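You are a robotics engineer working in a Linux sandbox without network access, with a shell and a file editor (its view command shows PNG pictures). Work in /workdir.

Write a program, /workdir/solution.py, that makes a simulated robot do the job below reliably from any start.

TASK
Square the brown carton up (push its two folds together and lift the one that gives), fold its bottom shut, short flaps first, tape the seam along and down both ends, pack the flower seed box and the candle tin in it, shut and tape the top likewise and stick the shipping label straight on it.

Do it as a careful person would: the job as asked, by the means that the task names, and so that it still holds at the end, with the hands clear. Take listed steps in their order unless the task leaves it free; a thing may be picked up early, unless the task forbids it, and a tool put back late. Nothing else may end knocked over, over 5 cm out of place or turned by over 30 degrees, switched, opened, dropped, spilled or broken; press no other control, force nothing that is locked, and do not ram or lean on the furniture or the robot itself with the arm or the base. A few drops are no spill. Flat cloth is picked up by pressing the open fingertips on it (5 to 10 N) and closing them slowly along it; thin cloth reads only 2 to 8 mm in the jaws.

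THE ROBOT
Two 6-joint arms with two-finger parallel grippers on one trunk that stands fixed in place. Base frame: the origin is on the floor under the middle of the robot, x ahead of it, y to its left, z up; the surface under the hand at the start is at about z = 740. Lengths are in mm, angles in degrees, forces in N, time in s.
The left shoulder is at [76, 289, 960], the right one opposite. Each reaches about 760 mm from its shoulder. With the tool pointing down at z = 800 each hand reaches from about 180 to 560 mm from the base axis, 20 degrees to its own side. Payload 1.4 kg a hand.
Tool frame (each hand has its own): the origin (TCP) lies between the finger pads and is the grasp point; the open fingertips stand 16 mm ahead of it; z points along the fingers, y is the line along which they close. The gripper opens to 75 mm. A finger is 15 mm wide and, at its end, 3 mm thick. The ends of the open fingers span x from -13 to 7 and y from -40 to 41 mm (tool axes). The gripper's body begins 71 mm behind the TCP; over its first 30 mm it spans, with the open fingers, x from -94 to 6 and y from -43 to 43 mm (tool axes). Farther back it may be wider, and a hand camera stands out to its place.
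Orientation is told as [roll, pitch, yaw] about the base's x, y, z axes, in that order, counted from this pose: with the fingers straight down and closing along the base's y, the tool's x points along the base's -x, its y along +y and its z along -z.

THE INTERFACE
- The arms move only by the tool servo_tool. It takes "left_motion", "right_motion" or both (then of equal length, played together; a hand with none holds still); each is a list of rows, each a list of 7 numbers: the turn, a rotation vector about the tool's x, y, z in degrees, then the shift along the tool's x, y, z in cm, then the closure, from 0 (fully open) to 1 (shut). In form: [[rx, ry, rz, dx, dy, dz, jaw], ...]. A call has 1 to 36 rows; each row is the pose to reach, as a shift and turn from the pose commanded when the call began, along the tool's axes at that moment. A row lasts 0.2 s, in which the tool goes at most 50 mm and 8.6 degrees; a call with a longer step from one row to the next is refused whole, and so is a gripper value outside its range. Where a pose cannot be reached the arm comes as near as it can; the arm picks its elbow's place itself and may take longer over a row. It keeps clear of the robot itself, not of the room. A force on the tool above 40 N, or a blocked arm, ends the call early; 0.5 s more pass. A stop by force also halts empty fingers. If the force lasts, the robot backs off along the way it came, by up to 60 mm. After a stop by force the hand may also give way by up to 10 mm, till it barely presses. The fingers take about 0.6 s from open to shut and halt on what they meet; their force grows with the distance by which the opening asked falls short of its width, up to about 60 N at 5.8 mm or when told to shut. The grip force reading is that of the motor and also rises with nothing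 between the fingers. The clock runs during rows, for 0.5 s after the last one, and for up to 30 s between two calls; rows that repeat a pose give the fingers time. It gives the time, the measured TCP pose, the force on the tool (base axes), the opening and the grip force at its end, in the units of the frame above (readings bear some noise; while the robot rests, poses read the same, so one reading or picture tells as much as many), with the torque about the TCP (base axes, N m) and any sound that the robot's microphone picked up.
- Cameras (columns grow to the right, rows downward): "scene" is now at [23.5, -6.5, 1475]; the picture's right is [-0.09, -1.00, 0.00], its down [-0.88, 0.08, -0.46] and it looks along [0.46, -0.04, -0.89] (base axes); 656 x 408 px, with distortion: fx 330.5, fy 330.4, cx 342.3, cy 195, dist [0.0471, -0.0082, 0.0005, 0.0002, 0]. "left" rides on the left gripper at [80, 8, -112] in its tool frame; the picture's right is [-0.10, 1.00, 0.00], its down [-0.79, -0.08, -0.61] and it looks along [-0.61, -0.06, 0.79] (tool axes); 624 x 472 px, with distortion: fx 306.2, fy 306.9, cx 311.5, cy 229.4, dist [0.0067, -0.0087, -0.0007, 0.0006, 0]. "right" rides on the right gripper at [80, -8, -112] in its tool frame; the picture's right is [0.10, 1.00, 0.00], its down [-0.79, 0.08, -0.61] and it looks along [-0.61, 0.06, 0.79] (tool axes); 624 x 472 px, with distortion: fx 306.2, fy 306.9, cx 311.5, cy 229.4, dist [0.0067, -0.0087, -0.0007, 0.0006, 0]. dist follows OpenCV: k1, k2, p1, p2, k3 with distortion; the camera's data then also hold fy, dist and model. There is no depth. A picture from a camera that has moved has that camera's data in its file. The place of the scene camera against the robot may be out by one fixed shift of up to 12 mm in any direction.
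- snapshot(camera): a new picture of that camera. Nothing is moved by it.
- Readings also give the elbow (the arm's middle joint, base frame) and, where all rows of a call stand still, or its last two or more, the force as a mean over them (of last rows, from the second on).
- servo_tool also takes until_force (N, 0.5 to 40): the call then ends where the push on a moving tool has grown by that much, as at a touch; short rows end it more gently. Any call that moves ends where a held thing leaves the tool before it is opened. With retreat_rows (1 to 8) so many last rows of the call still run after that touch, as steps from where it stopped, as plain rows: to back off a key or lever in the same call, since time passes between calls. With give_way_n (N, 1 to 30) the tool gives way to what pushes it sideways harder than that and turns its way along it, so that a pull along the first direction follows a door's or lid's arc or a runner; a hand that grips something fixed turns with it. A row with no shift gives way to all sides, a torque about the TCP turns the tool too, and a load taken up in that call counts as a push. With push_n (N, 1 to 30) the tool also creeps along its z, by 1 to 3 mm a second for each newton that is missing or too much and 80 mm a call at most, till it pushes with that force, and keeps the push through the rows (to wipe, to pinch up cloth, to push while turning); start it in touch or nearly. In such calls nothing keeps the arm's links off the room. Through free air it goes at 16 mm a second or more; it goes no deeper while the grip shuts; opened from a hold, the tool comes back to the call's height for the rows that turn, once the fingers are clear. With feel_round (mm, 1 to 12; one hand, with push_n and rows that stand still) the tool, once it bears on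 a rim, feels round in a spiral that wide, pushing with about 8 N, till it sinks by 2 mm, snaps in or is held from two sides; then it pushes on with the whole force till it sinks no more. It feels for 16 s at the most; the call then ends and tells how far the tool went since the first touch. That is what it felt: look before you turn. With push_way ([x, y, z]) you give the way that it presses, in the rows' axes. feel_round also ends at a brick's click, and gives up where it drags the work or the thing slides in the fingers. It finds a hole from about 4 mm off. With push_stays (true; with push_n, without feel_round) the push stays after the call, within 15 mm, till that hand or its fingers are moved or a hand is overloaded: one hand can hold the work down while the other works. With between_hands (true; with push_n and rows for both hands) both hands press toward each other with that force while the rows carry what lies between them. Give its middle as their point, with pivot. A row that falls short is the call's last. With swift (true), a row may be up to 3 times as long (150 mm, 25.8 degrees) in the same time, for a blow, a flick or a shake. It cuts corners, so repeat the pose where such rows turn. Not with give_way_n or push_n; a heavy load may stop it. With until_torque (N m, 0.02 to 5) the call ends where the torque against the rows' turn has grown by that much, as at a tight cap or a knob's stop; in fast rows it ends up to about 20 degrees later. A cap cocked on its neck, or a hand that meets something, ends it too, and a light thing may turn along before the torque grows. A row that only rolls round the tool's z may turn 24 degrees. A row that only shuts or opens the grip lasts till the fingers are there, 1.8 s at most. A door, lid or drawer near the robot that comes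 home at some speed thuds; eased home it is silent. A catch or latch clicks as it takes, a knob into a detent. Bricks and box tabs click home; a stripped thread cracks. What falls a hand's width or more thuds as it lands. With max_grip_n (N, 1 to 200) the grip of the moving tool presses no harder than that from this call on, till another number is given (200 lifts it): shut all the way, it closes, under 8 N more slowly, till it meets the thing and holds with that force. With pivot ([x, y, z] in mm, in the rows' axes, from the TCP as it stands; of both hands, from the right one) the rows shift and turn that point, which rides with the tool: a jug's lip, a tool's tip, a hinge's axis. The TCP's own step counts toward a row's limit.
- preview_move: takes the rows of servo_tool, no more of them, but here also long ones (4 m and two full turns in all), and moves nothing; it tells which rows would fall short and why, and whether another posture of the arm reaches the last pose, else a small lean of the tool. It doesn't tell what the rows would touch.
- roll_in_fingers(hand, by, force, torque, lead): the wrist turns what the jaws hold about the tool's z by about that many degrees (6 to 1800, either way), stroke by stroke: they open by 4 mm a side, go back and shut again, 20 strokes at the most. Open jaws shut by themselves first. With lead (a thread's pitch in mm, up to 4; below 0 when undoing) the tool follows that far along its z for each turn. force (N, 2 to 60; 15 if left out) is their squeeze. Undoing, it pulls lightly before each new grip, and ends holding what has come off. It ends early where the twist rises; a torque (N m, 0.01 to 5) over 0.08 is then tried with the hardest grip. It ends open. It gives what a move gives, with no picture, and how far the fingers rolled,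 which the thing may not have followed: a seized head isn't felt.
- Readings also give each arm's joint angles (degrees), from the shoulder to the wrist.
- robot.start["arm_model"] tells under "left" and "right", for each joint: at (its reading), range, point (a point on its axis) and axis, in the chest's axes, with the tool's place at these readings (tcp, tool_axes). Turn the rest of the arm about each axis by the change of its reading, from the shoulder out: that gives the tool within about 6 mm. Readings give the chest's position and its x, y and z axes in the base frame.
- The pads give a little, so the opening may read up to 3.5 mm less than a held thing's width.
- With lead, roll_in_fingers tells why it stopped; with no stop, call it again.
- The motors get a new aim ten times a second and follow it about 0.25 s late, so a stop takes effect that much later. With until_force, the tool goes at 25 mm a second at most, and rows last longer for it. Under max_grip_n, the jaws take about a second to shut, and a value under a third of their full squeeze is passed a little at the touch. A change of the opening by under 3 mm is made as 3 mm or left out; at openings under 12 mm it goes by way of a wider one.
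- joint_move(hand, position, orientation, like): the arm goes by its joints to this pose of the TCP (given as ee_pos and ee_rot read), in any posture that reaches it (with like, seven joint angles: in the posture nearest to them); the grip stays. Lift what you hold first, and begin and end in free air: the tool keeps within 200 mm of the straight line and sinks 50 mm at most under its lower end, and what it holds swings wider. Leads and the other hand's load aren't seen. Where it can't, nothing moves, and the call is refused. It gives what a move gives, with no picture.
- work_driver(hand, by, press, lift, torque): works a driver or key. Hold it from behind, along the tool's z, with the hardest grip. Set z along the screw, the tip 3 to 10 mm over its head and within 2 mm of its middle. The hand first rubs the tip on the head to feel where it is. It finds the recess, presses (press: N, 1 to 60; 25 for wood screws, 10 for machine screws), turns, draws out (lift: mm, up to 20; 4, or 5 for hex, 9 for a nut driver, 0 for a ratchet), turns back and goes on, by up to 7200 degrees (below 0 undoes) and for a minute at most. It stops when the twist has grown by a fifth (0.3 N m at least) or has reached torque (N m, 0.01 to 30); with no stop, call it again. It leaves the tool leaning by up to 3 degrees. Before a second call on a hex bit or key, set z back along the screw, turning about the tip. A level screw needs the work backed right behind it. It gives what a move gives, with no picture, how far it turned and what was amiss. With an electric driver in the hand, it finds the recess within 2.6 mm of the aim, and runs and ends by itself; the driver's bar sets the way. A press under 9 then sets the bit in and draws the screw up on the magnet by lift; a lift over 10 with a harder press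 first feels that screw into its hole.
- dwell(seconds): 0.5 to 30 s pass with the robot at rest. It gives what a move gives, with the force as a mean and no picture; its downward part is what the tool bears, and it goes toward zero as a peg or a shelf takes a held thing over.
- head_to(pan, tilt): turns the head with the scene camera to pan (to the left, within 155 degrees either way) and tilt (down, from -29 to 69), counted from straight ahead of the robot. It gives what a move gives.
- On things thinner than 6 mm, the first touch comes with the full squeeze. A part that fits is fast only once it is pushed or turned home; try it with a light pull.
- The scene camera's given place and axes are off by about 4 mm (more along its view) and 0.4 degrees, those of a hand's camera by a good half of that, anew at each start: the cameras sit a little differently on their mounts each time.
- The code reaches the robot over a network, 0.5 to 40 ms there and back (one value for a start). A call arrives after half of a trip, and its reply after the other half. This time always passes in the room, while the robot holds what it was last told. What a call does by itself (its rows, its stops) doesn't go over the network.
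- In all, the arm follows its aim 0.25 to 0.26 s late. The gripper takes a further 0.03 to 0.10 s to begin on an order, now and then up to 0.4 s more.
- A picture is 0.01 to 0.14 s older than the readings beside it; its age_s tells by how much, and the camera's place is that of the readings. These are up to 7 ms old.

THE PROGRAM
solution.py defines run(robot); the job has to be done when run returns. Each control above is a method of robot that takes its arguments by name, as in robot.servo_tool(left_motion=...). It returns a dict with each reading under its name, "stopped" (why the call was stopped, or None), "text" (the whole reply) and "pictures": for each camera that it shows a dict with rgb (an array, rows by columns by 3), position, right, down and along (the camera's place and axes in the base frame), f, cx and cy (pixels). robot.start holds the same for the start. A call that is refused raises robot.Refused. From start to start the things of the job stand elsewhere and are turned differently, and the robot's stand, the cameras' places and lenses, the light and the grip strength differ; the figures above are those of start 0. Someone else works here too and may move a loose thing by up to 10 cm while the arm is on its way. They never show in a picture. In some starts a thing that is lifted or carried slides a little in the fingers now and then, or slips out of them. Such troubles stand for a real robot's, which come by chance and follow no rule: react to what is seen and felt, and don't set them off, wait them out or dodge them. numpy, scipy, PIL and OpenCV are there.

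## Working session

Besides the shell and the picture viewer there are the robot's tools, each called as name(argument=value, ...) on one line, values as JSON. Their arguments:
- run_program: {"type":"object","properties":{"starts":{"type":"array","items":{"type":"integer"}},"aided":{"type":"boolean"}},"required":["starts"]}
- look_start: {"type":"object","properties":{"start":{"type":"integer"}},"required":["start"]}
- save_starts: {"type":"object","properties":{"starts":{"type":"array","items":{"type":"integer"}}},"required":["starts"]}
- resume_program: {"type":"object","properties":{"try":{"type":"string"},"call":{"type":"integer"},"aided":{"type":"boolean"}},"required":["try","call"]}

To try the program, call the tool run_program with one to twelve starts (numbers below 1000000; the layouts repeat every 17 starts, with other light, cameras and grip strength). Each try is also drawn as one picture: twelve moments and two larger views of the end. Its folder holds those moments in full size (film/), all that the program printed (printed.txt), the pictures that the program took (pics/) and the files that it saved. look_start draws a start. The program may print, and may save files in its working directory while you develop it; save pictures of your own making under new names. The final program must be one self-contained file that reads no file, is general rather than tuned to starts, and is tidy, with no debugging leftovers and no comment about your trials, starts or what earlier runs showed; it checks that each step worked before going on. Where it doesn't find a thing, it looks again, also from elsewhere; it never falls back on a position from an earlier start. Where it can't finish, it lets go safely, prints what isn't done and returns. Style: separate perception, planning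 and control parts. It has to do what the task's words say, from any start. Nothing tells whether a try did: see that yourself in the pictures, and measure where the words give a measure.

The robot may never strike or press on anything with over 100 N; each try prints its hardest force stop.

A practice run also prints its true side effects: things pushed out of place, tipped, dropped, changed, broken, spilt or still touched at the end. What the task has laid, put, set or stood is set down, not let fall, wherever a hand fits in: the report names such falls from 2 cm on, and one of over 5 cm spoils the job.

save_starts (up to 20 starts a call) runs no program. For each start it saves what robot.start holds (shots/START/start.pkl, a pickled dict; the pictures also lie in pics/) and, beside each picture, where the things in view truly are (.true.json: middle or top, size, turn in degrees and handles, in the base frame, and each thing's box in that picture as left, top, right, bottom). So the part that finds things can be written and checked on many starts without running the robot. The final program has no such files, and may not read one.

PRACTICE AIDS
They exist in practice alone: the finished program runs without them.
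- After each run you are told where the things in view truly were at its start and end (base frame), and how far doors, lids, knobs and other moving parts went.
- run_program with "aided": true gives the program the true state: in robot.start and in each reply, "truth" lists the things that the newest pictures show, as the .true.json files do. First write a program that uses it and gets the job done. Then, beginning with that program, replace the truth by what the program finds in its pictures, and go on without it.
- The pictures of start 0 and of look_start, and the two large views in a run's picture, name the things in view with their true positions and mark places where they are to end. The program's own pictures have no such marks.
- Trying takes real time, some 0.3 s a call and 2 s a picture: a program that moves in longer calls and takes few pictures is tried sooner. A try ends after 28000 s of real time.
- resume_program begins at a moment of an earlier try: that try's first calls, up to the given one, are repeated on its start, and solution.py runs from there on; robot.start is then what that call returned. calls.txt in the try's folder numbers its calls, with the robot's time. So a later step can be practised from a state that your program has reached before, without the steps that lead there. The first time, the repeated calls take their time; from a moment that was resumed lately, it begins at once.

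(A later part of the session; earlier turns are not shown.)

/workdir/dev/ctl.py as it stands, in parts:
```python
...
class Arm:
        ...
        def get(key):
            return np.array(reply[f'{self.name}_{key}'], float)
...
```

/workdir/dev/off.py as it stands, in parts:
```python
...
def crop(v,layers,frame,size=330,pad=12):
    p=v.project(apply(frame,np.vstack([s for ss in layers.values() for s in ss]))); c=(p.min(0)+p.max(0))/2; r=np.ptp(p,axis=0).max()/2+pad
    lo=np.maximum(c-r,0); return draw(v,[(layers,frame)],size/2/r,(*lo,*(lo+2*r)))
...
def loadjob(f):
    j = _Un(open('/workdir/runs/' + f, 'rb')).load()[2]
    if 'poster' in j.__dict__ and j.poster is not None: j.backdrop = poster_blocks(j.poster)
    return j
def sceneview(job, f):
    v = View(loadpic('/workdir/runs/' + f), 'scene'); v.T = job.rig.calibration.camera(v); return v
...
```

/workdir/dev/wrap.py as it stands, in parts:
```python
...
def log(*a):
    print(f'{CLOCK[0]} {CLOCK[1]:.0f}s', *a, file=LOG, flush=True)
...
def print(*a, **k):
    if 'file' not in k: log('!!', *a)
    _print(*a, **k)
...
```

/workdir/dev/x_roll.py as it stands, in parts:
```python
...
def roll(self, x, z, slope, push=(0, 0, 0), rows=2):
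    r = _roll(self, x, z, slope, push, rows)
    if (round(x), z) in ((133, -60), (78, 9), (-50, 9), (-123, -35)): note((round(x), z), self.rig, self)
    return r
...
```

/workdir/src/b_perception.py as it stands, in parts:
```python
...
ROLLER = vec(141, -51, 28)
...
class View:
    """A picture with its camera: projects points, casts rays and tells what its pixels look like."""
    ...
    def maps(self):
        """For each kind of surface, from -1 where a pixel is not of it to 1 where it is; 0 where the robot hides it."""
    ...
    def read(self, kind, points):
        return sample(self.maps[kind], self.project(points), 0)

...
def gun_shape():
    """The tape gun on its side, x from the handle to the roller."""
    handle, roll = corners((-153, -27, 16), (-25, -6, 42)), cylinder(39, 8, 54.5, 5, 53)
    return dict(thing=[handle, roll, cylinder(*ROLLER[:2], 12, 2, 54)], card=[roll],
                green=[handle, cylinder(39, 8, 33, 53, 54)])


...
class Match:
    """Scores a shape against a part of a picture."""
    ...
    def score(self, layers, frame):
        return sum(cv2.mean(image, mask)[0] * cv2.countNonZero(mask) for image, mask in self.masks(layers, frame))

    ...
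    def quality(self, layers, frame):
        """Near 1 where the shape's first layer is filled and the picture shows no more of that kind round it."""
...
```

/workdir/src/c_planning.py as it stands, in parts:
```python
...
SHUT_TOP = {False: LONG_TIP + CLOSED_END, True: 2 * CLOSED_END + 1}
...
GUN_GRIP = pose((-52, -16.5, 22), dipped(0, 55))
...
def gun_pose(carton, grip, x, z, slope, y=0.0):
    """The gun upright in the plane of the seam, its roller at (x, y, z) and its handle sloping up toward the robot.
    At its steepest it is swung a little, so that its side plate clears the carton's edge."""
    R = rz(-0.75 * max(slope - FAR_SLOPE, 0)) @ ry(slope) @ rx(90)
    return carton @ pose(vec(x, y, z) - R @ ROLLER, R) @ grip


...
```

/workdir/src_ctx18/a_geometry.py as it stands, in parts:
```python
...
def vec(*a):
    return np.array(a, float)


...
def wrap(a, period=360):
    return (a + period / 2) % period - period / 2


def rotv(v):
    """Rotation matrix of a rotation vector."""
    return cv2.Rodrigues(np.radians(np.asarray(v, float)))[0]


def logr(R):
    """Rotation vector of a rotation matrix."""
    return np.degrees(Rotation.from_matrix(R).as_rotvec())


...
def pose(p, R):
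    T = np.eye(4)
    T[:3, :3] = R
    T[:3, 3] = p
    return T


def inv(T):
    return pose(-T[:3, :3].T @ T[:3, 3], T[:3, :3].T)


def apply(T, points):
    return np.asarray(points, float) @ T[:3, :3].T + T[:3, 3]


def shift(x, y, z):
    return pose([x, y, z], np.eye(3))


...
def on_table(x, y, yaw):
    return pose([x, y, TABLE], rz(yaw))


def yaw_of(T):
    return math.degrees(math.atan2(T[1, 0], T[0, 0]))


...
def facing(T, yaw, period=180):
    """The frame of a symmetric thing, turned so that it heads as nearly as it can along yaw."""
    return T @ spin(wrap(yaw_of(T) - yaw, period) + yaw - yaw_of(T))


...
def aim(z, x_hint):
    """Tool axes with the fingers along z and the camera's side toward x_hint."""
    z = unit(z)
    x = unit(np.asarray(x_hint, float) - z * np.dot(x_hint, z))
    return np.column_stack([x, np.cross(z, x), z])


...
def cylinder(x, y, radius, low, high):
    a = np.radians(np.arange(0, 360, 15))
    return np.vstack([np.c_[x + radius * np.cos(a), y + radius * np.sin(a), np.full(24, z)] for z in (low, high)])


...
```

run_program(starts=[175,184,185,186,187,201], aided=true)

```text
start 175: the program ran to its end; ended at 1243 s after 1295 calls; force stops 0; side effects: none; picture: runs/136_start175/film.png
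truly, at the start (base frame, mm): brown carton middle [475.0, -182.0, 742.0], turned -65.0 degrees; flower seed box middle [421.0, 6.0, 760.0], turned 166.0 degrees; brown carton inside top [435.0, -201.0, 818.0], turned -65.0 degrees; candle tin middle [580.0, 129.0, 761.0], turned 157.0 degrees; shipping label middle [657.0, -62.0, 815.0], turned -60.0 degrees; brown carton left bottom flap middle [383.0, -186.0, 748.0], turned to 0.0 degrees (shut 90.0, open 0.0); brown carton front bottom flap middle [395.0, -220.0, 742.0], turned to 0.0 degrees (shut 90.0, open 0.0); brown carton left wall middle [460.0, -150.0, 748.0], turned to 2.0 degrees (shut 90.0, open 0.0); brown carton back bottom flap middle [459.0, -355.0, 751.0], turned to 0.0 degrees (shut 90.0, open 0.0); brown carton left top flap middle [537.0, -114.0, 748.0], turned to 0.0 degrees (shut 90.0, open 0.0); brown carton back wall middle [539.0, -317.0, 751.0], turned to 178.0 degrees (shut 90.0, open 0.0); brown carton front top flap middle [555.0, -144.0, 742.0], turned to 0.0 degrees (shut 90.0, open 0.0); brown carton back top flap middle [620.0, -279.0, 751.0], turned to 0.0 degrees (shut 90.0, open 0.0); spare tape roll middle [485.0, 255.0, 764.0], turned -90.0 degrees; label feeder middle [679.0, -49.0, 777.0], turned -60.0 degrees
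truly, at the end (base frame, mm): brown carton middle [463.0, -25.0, 792.0], turned -175.0 degrees; brown carton inside top [456.0, 51.0, 748.0], turned -175.0 degrees; candle tin middle [443.0, 71.0, 766.0], turned -89.0 degrees; shipping label middle [459.0, 32.0, 845.0], turned -84.0 degrees; brown carton right top flap middle [382.0, 45.0, 839.0], turned to 90.0 degrees (shut 90.0, open 0.0); brown carton back top flap middle [452.0, 90.0, 843.0], turned to 90.2 degrees (shut 90.0, open 0.0); brown carton right wall middle [344.0, 41.0, 792.0], turned to 89.7 degrees (shut 90.0, open 0.0); brown carton back wall middle [448.0, 128.0, 792.0], turned to 90.3 degrees (shut 90.0, open 0.0); spare tape roll middle [485.0, 255.0, 764.0], turned -90.0 degrees; brown carton front top flap middle [459.0, 13.0, 843.0], turned to 90.3 degrees (shut 90.0, open 0.0); brown carton left top flap middle [529.0, 58.0, 839.0], turned to 90.0 degrees (shut 90.0, open 0.0)
truly, parts that move: brown carton left bottom flap turns from 90 (shut) to 0 (open) degrees: 0 at the start, 0 to 145.7 on the way, 89.7 at the end; brown carton front bottom flap turns from 90 (shut) to 0 (open) degrees: 0 at the start, -0.6 to 90.3 on the way, 90 at the end; brown carton left wall turns from 90 (shut) to 0 (open) degrees: 2 at the start, 2 to 135 on the way, 89.7 at the end; brown carton back bottom flap turns from 90 (shut) to 0 (open) degrees: 0 at the start, -14.5 to 90.3 on the way, 90 at the end; brown carton left top flap turns from 90 (shut) to 0 (open) degrees: 0 at the start, 0 to 147.9 on the way, 90 at the end; brown carton back wall turns from 90 (shut) to 0 (open) degrees: 178 at the start, 45 to 178 on the way, 90.3 at the end; brown carton front top flap turns from 90 (shut) to 0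 (open) degrees: 0 at the start, -1.1 to 90.3 on the way, 90.3 at the end; brown carton back top flap turns from 90 (shut) to 0 (open) degrees: 0 at the start, -0.8 to 90.3 on the way, 90.2 at the end
[0:0] [1:6] [2:53] [3:53] [4:90] [5:125] [6:151] [7:197] [8:246] [9:268] [10:422] [11:648] [12:712] [13:761] [14:807] [15:967] [16:1162] end [1295, 1242.7]

start 184: the program ran to its end; ended at 1250 s after 1317 calls; force stops 0; side effects: none; picture: runs/136_start184/film.png
truly, at the start (base frame, mm): flower seed box middle [502.0, 65.0, 760.0], turned -51.0 degrees; brown carton inside top [506.0, -318.0, 818.0], turned -115.0 degrees; candle tin middle [425.0, -84.0, 761.0], turned -43.0 degrees; shipping label middle [657.0, 19.0, 815.0], turned -95.0 degrees; brown carton front bottom flap middle [466.0, -300.0, 742.0], turned to 0.0 degrees (shut 90.0, open 0.0); brown carton left bottom flap middle [484.0, -270.0, 748.0], turned to 0.0 degrees (shut 90.0, open 0.0); brown carton back bottom flap middle [404.0, -436.0, 751.0], turned to 0.0 degrees (shut 90.0, open 0.0); brown carton right bottom flap middle [393.0, -470.0, 744.0], turned to -0.0 degrees (shut 90.0, open 0.0); brown carton left wall middle [561.0, -305.0, 748.0], turned to 2.0 degrees (shut 90.0, open 0.0); brown carton back wall middle [484.0, -473.0, 751.0], turned to 178.0 degrees (shut 90.0, open 0.0); spare tape roll middle [485.0, 255.0, 764.0], turned -90.0 degrees; brown carton left top flap middle [639.0, -340.0, 748.0], turned to 0.0 degrees (shut 90.0, open 0.0); brown carton front top flap middle [628.0, -374.0, 742.0], turned to 0.0 degrees (shut 90.0, open 0.0); brown carton back top flap middle [565.0, -510.0, 751.0], turned to 0.0 degrees (shut 90.0,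 open 0.0)
truly, at the end (base frame, mm): brown carton middle [468.0, -205.0, 792.0], turned -170.0 degrees; shipping label middle [452.0, -99.0, 845.0], turned -80.0 degrees; spare tape roll middle [485.0, 255.0, 764.0], turned -90.0 degrees; brown carton right wall middle [342.0, -149.0, 792.0], turned to 87.5 degrees (shut 90.0, open 0.0); brown carton right top flap middle [379.0, -141.0, 839.0], turned to 90.0 degrees (shut 90.0, open 0.0)
truly, parts that move: brown carton front bottom flap turns from 90 (shut) to 0 (open) degrees: 0 at the start, -1.5 to 90.3 on the way, 90 at the end; brown carton left bottom flap turns from 90 (shut) to 0 (open) degrees: 0 at the start, 0 to 146.5 on the way, 89.7 at the end; brown carton back bottom flap turns from 90 (shut) to 0 (open) degrees: 0 at the start, -12.7 to 90.3 on the way, 90 at the end; brown carton right bottom flap turns from 90 (shut) to 0 (open) degrees: -0 at the start, -0 to 143 on the way, 89.7 at the end; brown carton left wall turns from 90 (shut) to 0 (open) degrees: 2 at the start, 2 to 135 on the way, 87.5 at the end; brown carton back wall turns from 90 (shut) to 0 (open) degrees: 178 at the start, 45 to 178 on the way, 92.5 at the end; brown carton left top flap turns from 90 (shut) to 0 (open) degrees: 0 at the start, 0 to 146.2 on the way, 90 at the end; brown carton front top flap turns from 90 (shut) to 0 (open) degrees: 0 at the start, -3 to 90.3 on the way, 90.2 at the end
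[0:0] [1:6] [2:54] [3:54] [4:93] [5:134] [6:178] [7:226] [8:283] [9:303] [10:481] [11:700] [12:768] [13:815] [14:864] [15:1016] [16:1210] end [1317, 1250.2]

start 185: the program ran to its end; ended at 1173 s after 1249 calls; force stops 0; side effects: none; picture: runs/136_start185/film.png
truly, at the start (base frame, mm): brown carton middle [369.0, -47.0, 742.0], turned -66.0 degrees; flower seed box middle [374.0, 279.0, 760.0], turned -20.0 degrees; brown carton inside top [329.0, -65.0, 818.0], turned -66.0 degrees; candle tin middle [447.0, 159.0, 761.0], turned -176.0 degrees; shipping label middle [537.0, 191.0, 815.0], turned -100.0 degrees; brown carton left bottom flap middle [277.0, -50.0, 748.0], turned to 0.0 degrees (shut 90.0, open 0.0); brown carton front bottom flap middle [288.0, -83.0, 742.0], turned to 0.0 degrees (shut 90.0, open 0.0); brown carton left wall middle [355.0, -15.0, 748.0], turned to 2.0 degrees (shut 90.0, open 0.0); brown carton left top flap middle [432.0, 20.0, 748.0], turned to 0.0 degrees (shut 90.0, open 0.0); brown carton back bottom flap middle [350.0, -220.0, 751.0], turned to 0.0 degrees (shut 90.0, open 0.0); brown carton front top flap middle [450.0, -10.0, 742.0], turned to 0.0 degrees (shut 90.0, open 0.0); brown carton back wall middle [431.0, -183.0, 751.0], turned to 178.0 degrees (shut 90.0, open 0.0); brown carton back top flap middle [512.0, -147.0, 751.0], turned to 0.0 degrees (shut 90.0, open 0.0); spare tape roll middle [385.0, 405.0, 764.0], turned -90.0 degrees; label feeder middle [563.0, 187.0, 777.0], turned -100.0 degrees
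truly, at the end (base frame, mm): brown carton middle [450.0, -184.0, 792.0], turned -166.0 degrees; shipping label middle [425.0, -83.0, 845.0], turned -77.0 degrees; spare tape roll middle [385.0, 405.0, 764.0], turned -90.0 degrees; green tape gun middle [465.0, -535.0, 769.0], turned -11.0 degrees; spare tape roll middle [465.0, -705.0, 764.0], turned -90.0 degrees; label feeder middle [563.0, 187.0, 777.0], turned -100.0 degrees; brown carton back wall middle [406.0, -37.0, 792.0], turned to 92.6 degrees (shut 90.0, open 0.0); brown carton right wall middle [319.0, -137.0, 792.0], turned to 87.4 degrees (shut 90.0, open 0.0); brown carton right top flap middle [356.0, -127.0, 839.0], turned to 90.0 degrees (shut 90.0, open 0.0)
truly, parts that move: brown carton left bottom flap turns from 90 (shut) to 0 (open) degrees: 0 at the start, 0 to 144.4 on the way, 89.7 at the end; brown carton front bottom flap turns from 90 (shut) to 0 (open) degrees: 0 at the start, -1.1 to 90.3 on the way, 90 at the end; brown carton left wall turns from 90 (shut) to 0 (open) degrees: 2 at the start, 2 to 135 on the way, 87.4 at the end; brown carton left top flap turns from 90 (shut) to 0 (open) degrees: 0 at the start, 0 to 146.7 on the way, 90 at the end; brown carton back bottom flap turns from 90 (shut) to 0 (open) degrees: 0 at the start, -10.8 to 90.3 on the way, 90 at the end; brown carton front top flap turns from 90 (shut) to 0 (open) degrees: 0 at the start, -3 to 90.3 on the way, 90.2 at the end; brown carton back wall turns from 90 (shut) to 0 (open) degrees: 178 at the start, 45 to 178 on the way, 92.6 at the end; brown carton back top flap turns from 90 (shut) to 0 (open) degrees: 0 at the start, -0.7 to 90.3 on the way, 90.3 at the end
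[0:0] [1:6] [2:52] [3:52] [4:52] trouble: the candle tin has been moved
[5:64] [6:112] [7:157] [8:204] [9:224] [10:410] [11:601] [12:667] [13:746] [14:792] [15:942] [16:1134] end [1249, 1172.9]

start 186: the program ran to its end; ended at 1199 s after 1261 calls; force stops 0; side effects: none; picture: runs/136_start186/film.png
truly, at the start (base frame, mm): brown carton middle [395.0, -209.0, 742.0], turned -89.0 degrees; flower seed box middle [259.0, -55.0, 760.0], turned -117.0 degrees; brown carton inside top [351.0, -210.0, 818.0], turned -89.0 degrees; candle tin middle [320.0, 46.0, 761.0], turned 178.0 degrees; shipping label middle [542.0, 20.0, 815.0], turned -58.0 degrees; brown carton back bottom flap middle [309.0, -360.0, 751.0], turned to 0.0 degrees (shut 90.0, open 0.0); brown carton front bottom flap middle [306.0, -211.0, 742.0], turned to 0.0 degrees (shut 90.0, open 0.0); brown carton back wall middle [397.0, -359.0, 751.0], turned to 178.0 degrees (shut 90.0, open 0.0); brown carton left bottom flap middle [310.0, -175.0, 748.0], turned to 0.0 degrees (shut 90.0, open 0.0); brown carton left wall middle [395.0, -174.0, 748.0], turned to 2.0 degrees (shut 90.0, open 0.0); brown carton back top flap middle [486.0, -358.0, 751.0], turned to 0.0 degrees (shut 90.0, open 0.0); spare tape roll middle [335.0, 255.0, 764.0], turned -90.0 degrees; brown carton front top flap middle [484.0, -208.0, 742.0], turned to 0.0 degrees (shut 90.0, open 0.0); brown carton left top flap middle [480.0, -173.0, 748.0], turned to 0.0 degrees (shut 90.0, open 0.0); label feeder middle [564.0, 34.0, 777.0], turned -58.0 degrees; leaflet middle [642.0, -290.0, 873.0], turned -96.0 degrees
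truly, at the end (base frame, mm): brown carton middle [445.0, -230.0, 792.0], turned -170.0 degrees; candle tin middle [411.0, -137.0, 766.0], turned -152.0 degrees; shipping label middle [439.0, -182.0, 845.0], turned -79.0 degrees; spare tape roll middle [335.0, 255.0, 764.0], turned -90.0 degrees; green tape gun middle [436.0, -633.0, 769.0], turned -5.0 degrees; brown carton right top flap middle [356.0, -166.0, 839.0], turned to 90.0 degrees (shut 90.0, open 0.0); brown carton right wall middle [318.0, -174.0, 792.0], turned to 87.4 degrees (shut 90.0, open 0.0); spare printer roll middle [555.0, 225.0, 780.0], turned -90.0 degrees; brown carton front top flap middle [439.0, -192.0, 843.0], turned to 90.3 degrees (shut 90.0, open 0.0)
truly, parts that move: brown carton back bottom flap turns from 90 (shut) to 0 (open) degrees: 0 at the start, -13.6 to 90.3 on the way, 90 at the end; brown carton front bottom flap turns from 90 (shut) to 0 (open) degrees: 0 at the start, -0.5 to 90.3 on the way, 90 at the end; brown carton back wall turns from 90 (shut) to 0 (open) degrees: 178 at the start, 45 to 178 on the way, 92.6 at the end; brown carton left bottom flap turns from 90 (shut) to 0 (open) degrees: 0 at the start, 0 to 143.7 on the way, 89.7 at the end; brown carton left wall turns from 90 (shut) to 0 (open) degrees: 2 at the start, 2 to 135 on the way, 87.4 at the end; brown carton back top flap turns from 90 (shut) to 0 (open) degrees: 0 at the start, -4.9 to 90.3 on the way, 90.2 at the end; brown carton front top flap turns from 90 (shut) to 0 (open) degrees: 0 at the start, -2.6 to 90.4 on the way, 90.3 at the end; brown carton left top flap turns from 90 (shut) to 0 (open) degrees: 0 at the start, 0 to 150.9 on the way, 91.2 at the end
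[0:0] [1:6] [2:53] [3:53] [4:94] [5:129] [6:155] [7:200] [8:253] [9:275] [10:449] [11:647] [12:711] [13:760] [14:802] [15:960] [16:1150] end [1261, 1199.4]

start 187: the program ran to its end; ended at 1193 s after 1255 calls; force stops 0; side effects: none; picture: runs/136_start187/film.png
truly, at the start (base frame, mm): brown carton middle [381.0, -168.0, 742.0], turned -89.0 degrees; flower seed box middle [248.0, -14.0, 760.0], turned 103.0 degrees; brown carton inside top [337.0, -169.0, 818.0], turned -89.0 degrees; candle tin middle [320.0, 88.0, 761.0], turned -126.0 degrees; shipping label middle [522.0, 143.0, 815.0], turned -114.0 degrees; brown carton left wall middle [381.0, -133.0, 748.0], turned to 2.0 degrees (shut 90.0, open 0.0); brown carton left bottom flap middle [296.0, -135.0, 748.0], turned to 0.0 degrees (shut 90.0, open 0.0); brown carton front bottom flap middle [292.0, -170.0, 742.0], turned to 0.0 degrees (shut 90.0, open 0.0); brown carton left top flap middle [466.0, -132.0, 748.0], turned to 0.0 degrees (shut 90.0, open 0.0); brown carton back wall middle [384.0, -318.0, 751.0], turned to 178.0 degrees (shut 90.0, open 0.0); brown carton front top flap middle [470.0, -167.0, 742.0], turned to 0.0 degrees (shut 90.0, open 0.0); brown carton back bottom flap middle [295.0, -320.0, 751.0], turned to 0.0 degrees (shut 90.0, open 0.0); brown carton back top flap middle [473.0, -317.0, 751.0], turned to 0.0 degrees (shut 90.0, open 0.0); label feeder middle [546.0, 132.0, 777.0], turned -114.0 degrees; spare tape roll middle [335.0, 405.0, 764.0], turned -90.0 degrees; green tape gun middle [359.0, -524.0, 769.0], turned 16.0 degrees
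truly, at the end (base frame, mm): shipping label middle [437.0, -79.0, 845.0], turned -77.0 degrees; spare tape roll middle [335.0, 405.0, 764.0], turned -90.0 degrees; green tape gun middle [363.0, -529.0, 769.0], turned 17.0 degrees; spare tape roll middle [415.0, -705.0, 764.0], turned -90.0 degrees; spare printer roll middle [555.0, 375.0, 780.0], turned -90.0 degrees; label feeder middle [546.0, 132.0, 777.0], turned -114.0 degrees; brown carton back wall middle [421.0, -31.0, 792.0], turned to 91.8 degrees (shut 90.0, open 0.0)
truly, parts that move: brown carton left wall turns from 90 (shut) to 0 (open) degrees: 2 at the start, 2 to 135 on the way, 88.2 at the end; brown carton left bottom flap turns from 90 (shut) to 0 (open) degrees: 0 at the start, 0 to 146 on the way, 89.7 at the end; brown carton front bottom flap turns from 90 (shut) to 0 (open) degrees: 0 at the start, -0.8 to 90.3 on the way, 90 at the end; brown carton left top flap turns from 90 (shut) to 0 (open) degrees: 0 at the start, 0 to 147.5 on the way, 90 at the end; brown carton back wall turns from 90 (shut) to 0 (open) degrees: 178 at the start, 45 to 178 on the way, 91.8 at the end; brown carton front top flap turns from 90 (shut) to 0 (open) degrees: 0 at the start, -2.6 to 90.3 on the way, 90.2 at the end; brown carton back bottom flap turns from 90 (shut) to 0 (open) degrees: 0 at the start, -13.8 to 90.3 on the way, 90 at the end; brown carton back top flap turns from 90 (shut) to 0 (open) degrees: 0 at the start, -5.5 to 90.3 on the way, 90.3 at the end
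[0:0] [1:6] [2:53] [3:53] [4:93] [5:135] [6:159] [7:205] [8:258] [9:280] [10:436] [11:637] [12:701] [13:745] [14:793] [15:917] trouble: stopped in row 9 (right hand): the held thing left the tool
[16:1149] end [1255, 1192.6]

start 201: the program ran to its end; ended at 1280 s after 1333 calls; force stops 1, the hardest at 40 N; side effects: none; picture: runs/136_start201/film.png
truly, at the start (base frame, mm): flower seed box middle [502.0, 65.0, 760.0], turned -51.0 degrees; brown carton inside top [506.0, -318.0, 818.0], turned -115.0 degrees; candle tin middle [425.0, -84.0, 761.0], turned -43.0 degrees; shipping label middle [657.0, 19.0, 815.0], turned -95.0 degrees; brown carton front bottom flap middle [466.0, -300.0, 742.0], turned to 0.0 degrees (shut 90.0, open 0.0); brown carton left bottom flap middle [484.0, -270.0, 748.0], turned to 0.0 degrees (shut 90.0, open 0.0); brown carton back bottom flap middle [404.0, -436.0, 751.0], turned to 0.0 degrees (shut 90.0, open 0.0); brown carton right bottom flap middle [393.0, -470.0, 744.0], turned to -0.0 degrees (shut 90.0, open 0.0); brown carton left wall middle [561.0, -305.0, 748.0], turned to 2.0 degrees (shut 90.0, open 0.0); brown carton back wall middle [484.0, -473.0, 751.0], turned to 178.0 degrees (shut 90.0, open 0.0); spare tape roll middle [485.0, 255.0, 764.0], turned -90.0 degrees; brown carton left top flap middle [639.0, -340.0, 748.0], turned to 0.0 degrees (shut 90.0, open 0.0); brown carton front top flap middle [628.0, -374.0, 742.0], turned to 0.0 degrees (shut 90.0, open 0.0); brown carton back top flap middle [565.0, -510.0, 751.0], turned to 0.0 degrees (shut 90.0, open 0.0); label feeder middle [683.0, 17.0, 777.0], turned -95.0 degrees
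truly, at the end (base frame, mm): brown carton middle [457.0, -182.0, 792.0], turned -166.0 degrees; candle tin middle [416.0, -91.0, 766.0], turned 141.0 degrees; shipping label middle [446.0, -135.0, 845.0], turned -77.0 degrees; spare tape roll middle [485.0, 255.0, 764.0], turned -90.0 degrees; brown carton back wall middle [415.0, -34.0, 792.0], turned to 92.6 degrees (shut 90.0, open 0.0)
truly, parts that move: brown carton front bottom flap turns from 90 (shut) to 0 (open) degrees: 0 at the start, -0.5 to 90.3 on the way, 90 at the end; brown carton left bottom flap turns from 90 (shut) to 0 (open) degrees: 0 at the start, 0 to 143 on the way, 89.7 at the end; brown carton back bottom flap turns from 90 (shut) to 0 (open) degrees: 0 at the start, -14.6 to 90.3 on the way, 90 at the end; brown carton right bottom flap turns from 90 (shut) to 0 (open) degrees: -0 at the start, -0 to 149.5 on the way, 89.7 at the end; brown carton left wall turns from 90 (shut) to 0 (open) degrees: 2 at the start, 2 to 135 on the way, 87.4 at the end; brown carton back wall turns from 90 (shut) to 0 (open) degrees: 178 at the start, 45 to 178 on the way, 92.6 at the end; brown carton left top flap turns from 90 (shut) to 0 (open) degrees: 0 at the start, 0 to 145.5 on the way, 90 at the end; brown carton front top flap turns from 90 (shut) to 0 (open) degrees: 0 at the start, -2.5 to 90.3 on the way, 90.3 at the end
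[0:0] [1:6] [2:52] [3:52] [4:93] [5:134] [6:180] [7:225] trouble: stopped in row 5 (right hand): the force on the tool passed its limit at 40 N (the readings are from after the stop)
[8:310] [9:330] [10:500] [11:719] [12:789] [13:833] [14:877] [15:1033] [16:1222] end [1333, 1280.1]
```

```bash
cd /workdir && cat > tmp/rollib.py <<'E'
exec(open('/workdir/dev/off.py').read())
from scipy.optimize import least_squares
HP=vec(-91.5,-16.5,0)
def true_gun(t,guess):
    c=vec(*t['centre']); h=vec(*t['handles'][0])
    def fr(p): return pose(c+p[3:],guess[:3,:3]@rotv(p[:3]))
    def res(p):
        T=fr(p); R=T[:3,:3]
        return np.r_[(apply(T,HP)-h)/.3, p[3:]/.3, wrap(math.degrees(math.atan2(R[1,0],R[0,0]))-t['yaw'])/.3, (math.degrees(math.acos(np.clip(R[2,2],-1,1)))-t['tilt'])/.3, p[:3]/5]
    return fr(least_squares(res,np.zeros(6)+.01).x)@shift(0,0,-29)
def true_carton(tr,guess):
    t=tr['brown carton']; f=on_table(*t['centre'][:2],t['yaw'])@shift(0,-76.6,0)
    return facing(f,yaw_of(guess))
E
cat > tmp/t.py <<'E'
exec(open('/workdir/tmp/rollib.py').read())
for r in sorted(glob.glob('/workdir/runs/136_*')):
    D=pickle.load(open(r+'/roll.pkl','rb')); s=r[-3:]
    for d in D:
        t=d['truth'].get('green tape gun')
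        if d['kind']=='gripped': s+='\n  '
        if not t or not t.get('handles'): s+=' -'; continue
        nom=d['hand']@inv(GUN_GRIP); G=true_gun(t,nom); rel=inv(nom)@G
        if d['kind'] in('gripped','lifted','start'):
            s+=f" {d['kind'][:2]} r{logr(rel[:3,:3]).round(0).astype(int).tolist()} p{(apply(rel,GUN_GRIP[:3,3])-GUN_GRIP[:3,3]).round().astype(int).tolist()}".replace(', ',',')
        if d['carton'] is not None:
            m=d['hand']@inv(d['grip']); e=apply(inv(true_carton(d['truth'],d['carton']))@G,ROLLER)-apply(inv(d['carton'])@m,ROLLER)
            s+=f" {e.round().astype(int).tolist()}".replace(', ',',') if d['kind']=='start' else f' {e[1]:.0f}'
    print(s); os.system(f'grep -h "roller off" {r}/log.txt | cut -d" " -f5- | tr "\n" " "; echo')
E
python3 -u tmp/t.py
```

```text
175
   gr r[0,15,-1] p[3,4,-1]
   gr r[1,1,0] p[-13,4,-4] li r[0,2,0] p[-15,4,-6] st r[0,1,0] p[-13,-3,0] [-11,-151,11] -151 -149 -147 -148
   gr r[1,1,1] p[-13,4,-4] li r[1,1,0] p[-14,5,-7] st r[-1,0,0] p[-12,-2,0] [-11,0,10] 8 11 10 5
[ 3.3 -0.7  3.4] [ 3.3 -7.2  4.6] 
184
   gr r[0,16,1] p[-3,3,-3]
   gr r[0,0,1] p[-8,2,-1] li r[0,0,1] p[-9,2,-4] st r[-1,-1,1] p[-6,-2,4] [-7,-164,5] -153 -151 -149 -145
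   gr r[0,1,1] p[-12,3,-3] li r[0,1,0] p[-14,3,-5] st r[0,3,0] p[-9,-2,2] [-10,4,8] 9 12 14 15
[ 1.3 -9.9  2.9] [ 4.2 -3.5  4.4] 
185
   gr r[0,0,0] p[2,4,5] li r[0,0,-1] p[2,5,3] st r[-1,0,-1] p[1,-2,0] [-8,-159,-3] -156 -154 -152 -146
   gr r[0,0,-1] p[-1,4,0] li r[0,0,-1] p[-2,4,-2] st r[0,0,-1] p[0,-2,-6] [-9,4,-2] 4 8 8 14
[-2.6 -2.7 -2. ] [ 0.2 -2.9  0.4] 
186
   gr r[0,0,0] p[-7,2,-1] li r[1,0,0] p[-8,3,-3] st r[0,0,0] p[-6,-1,1] [-7,-156,4] -152 -148 -151 -149
   gr r[0,0,1] p[-9,2,-2] li r[1,0,0] p[-10,2,-4] st r[0,0,1] p[-7,-1,-1] [0,-3,6] 6 8 8 10
[ 0.2 -5.6  1.5] [ 3.6 -9.6  4.9] 
187
   gr r[0,0,0] p[1,0,1] li r[0,0,0] p[-1,0,0] st r[1,3,-1] p[0,-2,0] [-6,-144,-2] -152 -148 -151 -144
   gr r[0,0,0] p[2,-1,2] li r[0,0,0] p[1,-1,1]
   gr r[0,0,0] p[2,-1,1] li r[0,0,0] p[0,0,0] st r[-1,3,-1] p[1,-2,0] [-8,9,-3] 3 7 6 8
[-0.8  7.7 -2.4] [-1.4  4.8 -1.6] 
201
   gr r[0,16,0] p[0,2,-5]
   gr r[0,0,1] p[-8,3,-2] li r[-1,1,0] p[-9,2,-4] st r[0,0,1] p[-7,-1,2] [-8,-160,7] -150 -148 -147 -144
   gr r[0,1,1] p[-8,3,-2] li r[0,1,0] p[-9,3,-4] st r[0,0,0] p[-6,-1,2] [-10,-7,5] 5 8 11 13
[ 0.4 -7.7  2. ] [  4.1 -11.1   4.6] 
```

```bash
cd /workdir && cat > tmp/t.py <<'E'
exec(open('/workdir/tmp/rollib.py').read())
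def mk(d):
    K=d['K']; T=d['T']; v=View(dict(rgb=d['rgb'],f=K[0,0],fy=K[1,1],cx=K[0,2],cy=K[1,2],dist=d['dist'],right=T[:3,0],down=T[:3,1],along=T[:3,2],position=T[:3,3]),'scene'); v.hidden=d['hidden'].copy(); return v
S=[]
for r in sorted(glob.glob('/workdir/runs/136_*')):
    for d in pickle.load(open(r+'/roll.pkl','rb')):
        if d['kind']=='start':
            G=true_gun(d['truth']['green tape gun'],d['gun']); e=apply(inv(true_carton(d['truth'],d['carton']))@G,ROLLER)-apply(inv(d['carton'])@d['gun'],ROLLER)
            S.append((lambda d=d:mk(d['view']),lambda d=d:mk(d['empty']),d['gun'],e[1]+153.2*(e[1]<-80)))
job=loadjob('134_start184/state15.pkl')
S.append((lambda:sceneview(job,'135_start184/pics/1101_scene.png'),lambda:sceneview(job,'135_start184/pics/1062_scene.png'),gun_pose(on_table(424.5,-109.8,13.3),np.eye(4),150,SHUT_TOP[True]+25,62),13))
ims=[]
def f2(view, empty, gun):
    view.hidden |= (cv2.dilate(empty.maps['card'], np.ones((3, 3))) > 0) & (np.abs(view.tones - empty.tones).max(0) < 0.22)
    roller = apply(gun, ROLLER)
    sight = pose(roller, aim(roller - view.T[:3, 3], gun[:3, 2]))
    band, roll, tip = (apply(inv(sight) @ gun, s) for s in (np.vstack([cylinder(*ROLLER[:2], 12, 5, 53), cylinder(115, -15, 1, 5, 53)]), gun_shape()['card'][0], cylinder(*ROLLER[:2], 12, 5, 53)))
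    layers = dict(card=[band, roll])
    match = Match(view, lambda: layers, sight, 50)
    frames = [sight @ shift(x, y, 0) for x in range(-40, 41, 5) for y in range(-25, 26, 5)]
    whole = max(frames, key=lambda frame: match.score(layers, frame))
    frames = [whole @ shift(x, y, 0) for x in range(-12, 13) for y in range(-12, 13)]
    sc=np.array([match.score(dict(card=[tip]), f)+W*match.score(layers, f) for f in frames])
    best=frames[sc.argmax()]
    ims.append(crop(view,dict(card=[tip],thing=[roll]),best,230,4)[:230,:230])
    Q.append(round(match.quality(layers,whole),2))
    return best[:3, 3] - roller
print('true',[round(s[3]) for s in S])
for name,f,W in (('old',find_roller,0),('new',f2,.05),('new',f2,.3),('new',f2,.15)):
    ims=[];Q=[]; t=time.time(); e=np.array([s[3]+(o@s[2][:3,2] if (o:=f(s[0](),s[1](),s[2])) is not None else np.nan) for s in S])
    print(name,W,e,np.nanmean(e).round(1),np.nanstd(e).round(1),round(time.time()-t))
print(np.array(Q)*10)
ims=[cv2.resize(i,(230,230)) for i in ims]+[np.zeros((230,230,3),np.uint8)]
cv2.imwrite('/workdir/tmp/a.png',np.vstack([np.hstack(ims[:7]),np.hstack(ims[7:])])[...,::-1])
E
python3 -u tmp/t.py; grep -n "^def aim" -A8 src/a_geometry.py
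```

```text
true [2, 0, -11, 4, -6, 4, -3, -3, 9, 9, -6, -7, 13]
old 0 [ 2.9  7.9 -1.   8.4 -3.   7.1  2.9  7.1  1.6  4.5  1.4  5.2  nan] 3.7 3.5 1
new 0.05 [ 4.   6.3  0.1  5.3 -1.8  4.2  3.2  2.9  2.3  2.6  1.6  2.3  8.1] 3.2 2.5 2
new 0.3 [ 4.   6.3  0.1  6.3 -0.8  5.2  5.2  3.8  5.3  4.6  2.6  3.3 10.1] 4.3 2.7 2
new 0.15 [ 4.   6.3  0.1  6.3 -1.8  4.2  4.2  2.9  4.3  2.6  1.6  2.3  9.1] 3.6 2.7 2
[4.7 3.7 6.8 4.  5.5 4.  5.  3.8 4.4 3.7 5.2 4.2 1.9]
140:def aim(z, x_hint):
141-    """Tool axes with the fingers along z and the camera's side toward x_hint."""
142-    z = unit(z)
143-    x = unit(np.asarray(x_hint, float) - z * np.dot(x_hint, z))
144-    return np.column_stack([x, np.cross(z, x), z])
145-
146-
147-def blend(A, B, s):
148-    R = A[:3, :3] @ rotv(s * logr(A[:3, :3].T @ B[:3, :3]))
```

View /workdir/tmp/a.png

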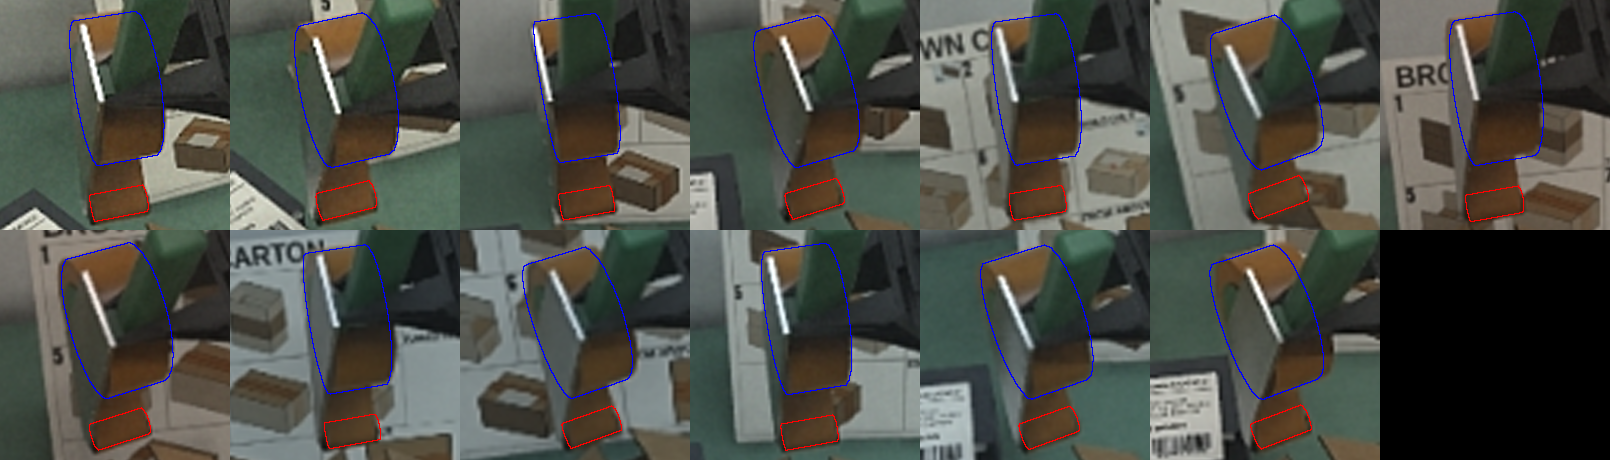

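```bash
cd /workdir && python3 - <<'E'
import glob,re,collections
c=collections.Counter()
for f in glob.glob('runs/1[1-3][0-9]_*/log.txt'):
    L=[l for l in open(f) if ' roll ' in l]
    for i,l in enumerate(L):
        if ' roll 127 16 ' in l and i+7<len(L) and ' roll 102 16' in L[i+1]:
            c[''.join('r' if 'r' in x.split(']')[1] else '.' for x in L[i:i+8])]+=1
print(c.most_common())
E
```

```text
[('...rrr.r', 28), ('...rr..r', 13), ('...r.r.r', 11), ('...rr.rr', 10), ('.r..rr.r', 8), ('....rr.r', 5), ('........', 4), ('.r..r.rr', 3), ('...rr.r.', 3), ('.r..r..r', 2), ('..r.r.rr', 2), ('..r.rr.r', 2), ('...rr...', 2), ('.r..r.r.', 2), ('....rrr.', 2), ('...r..rr', 1), ('...rrrr.', 1), ('...r....', 1), ('....r.r.', 1), ('......r.', 1), ('....r..r', 1), ('...r.rr.', 1), ('.r....r.', 1)]
```

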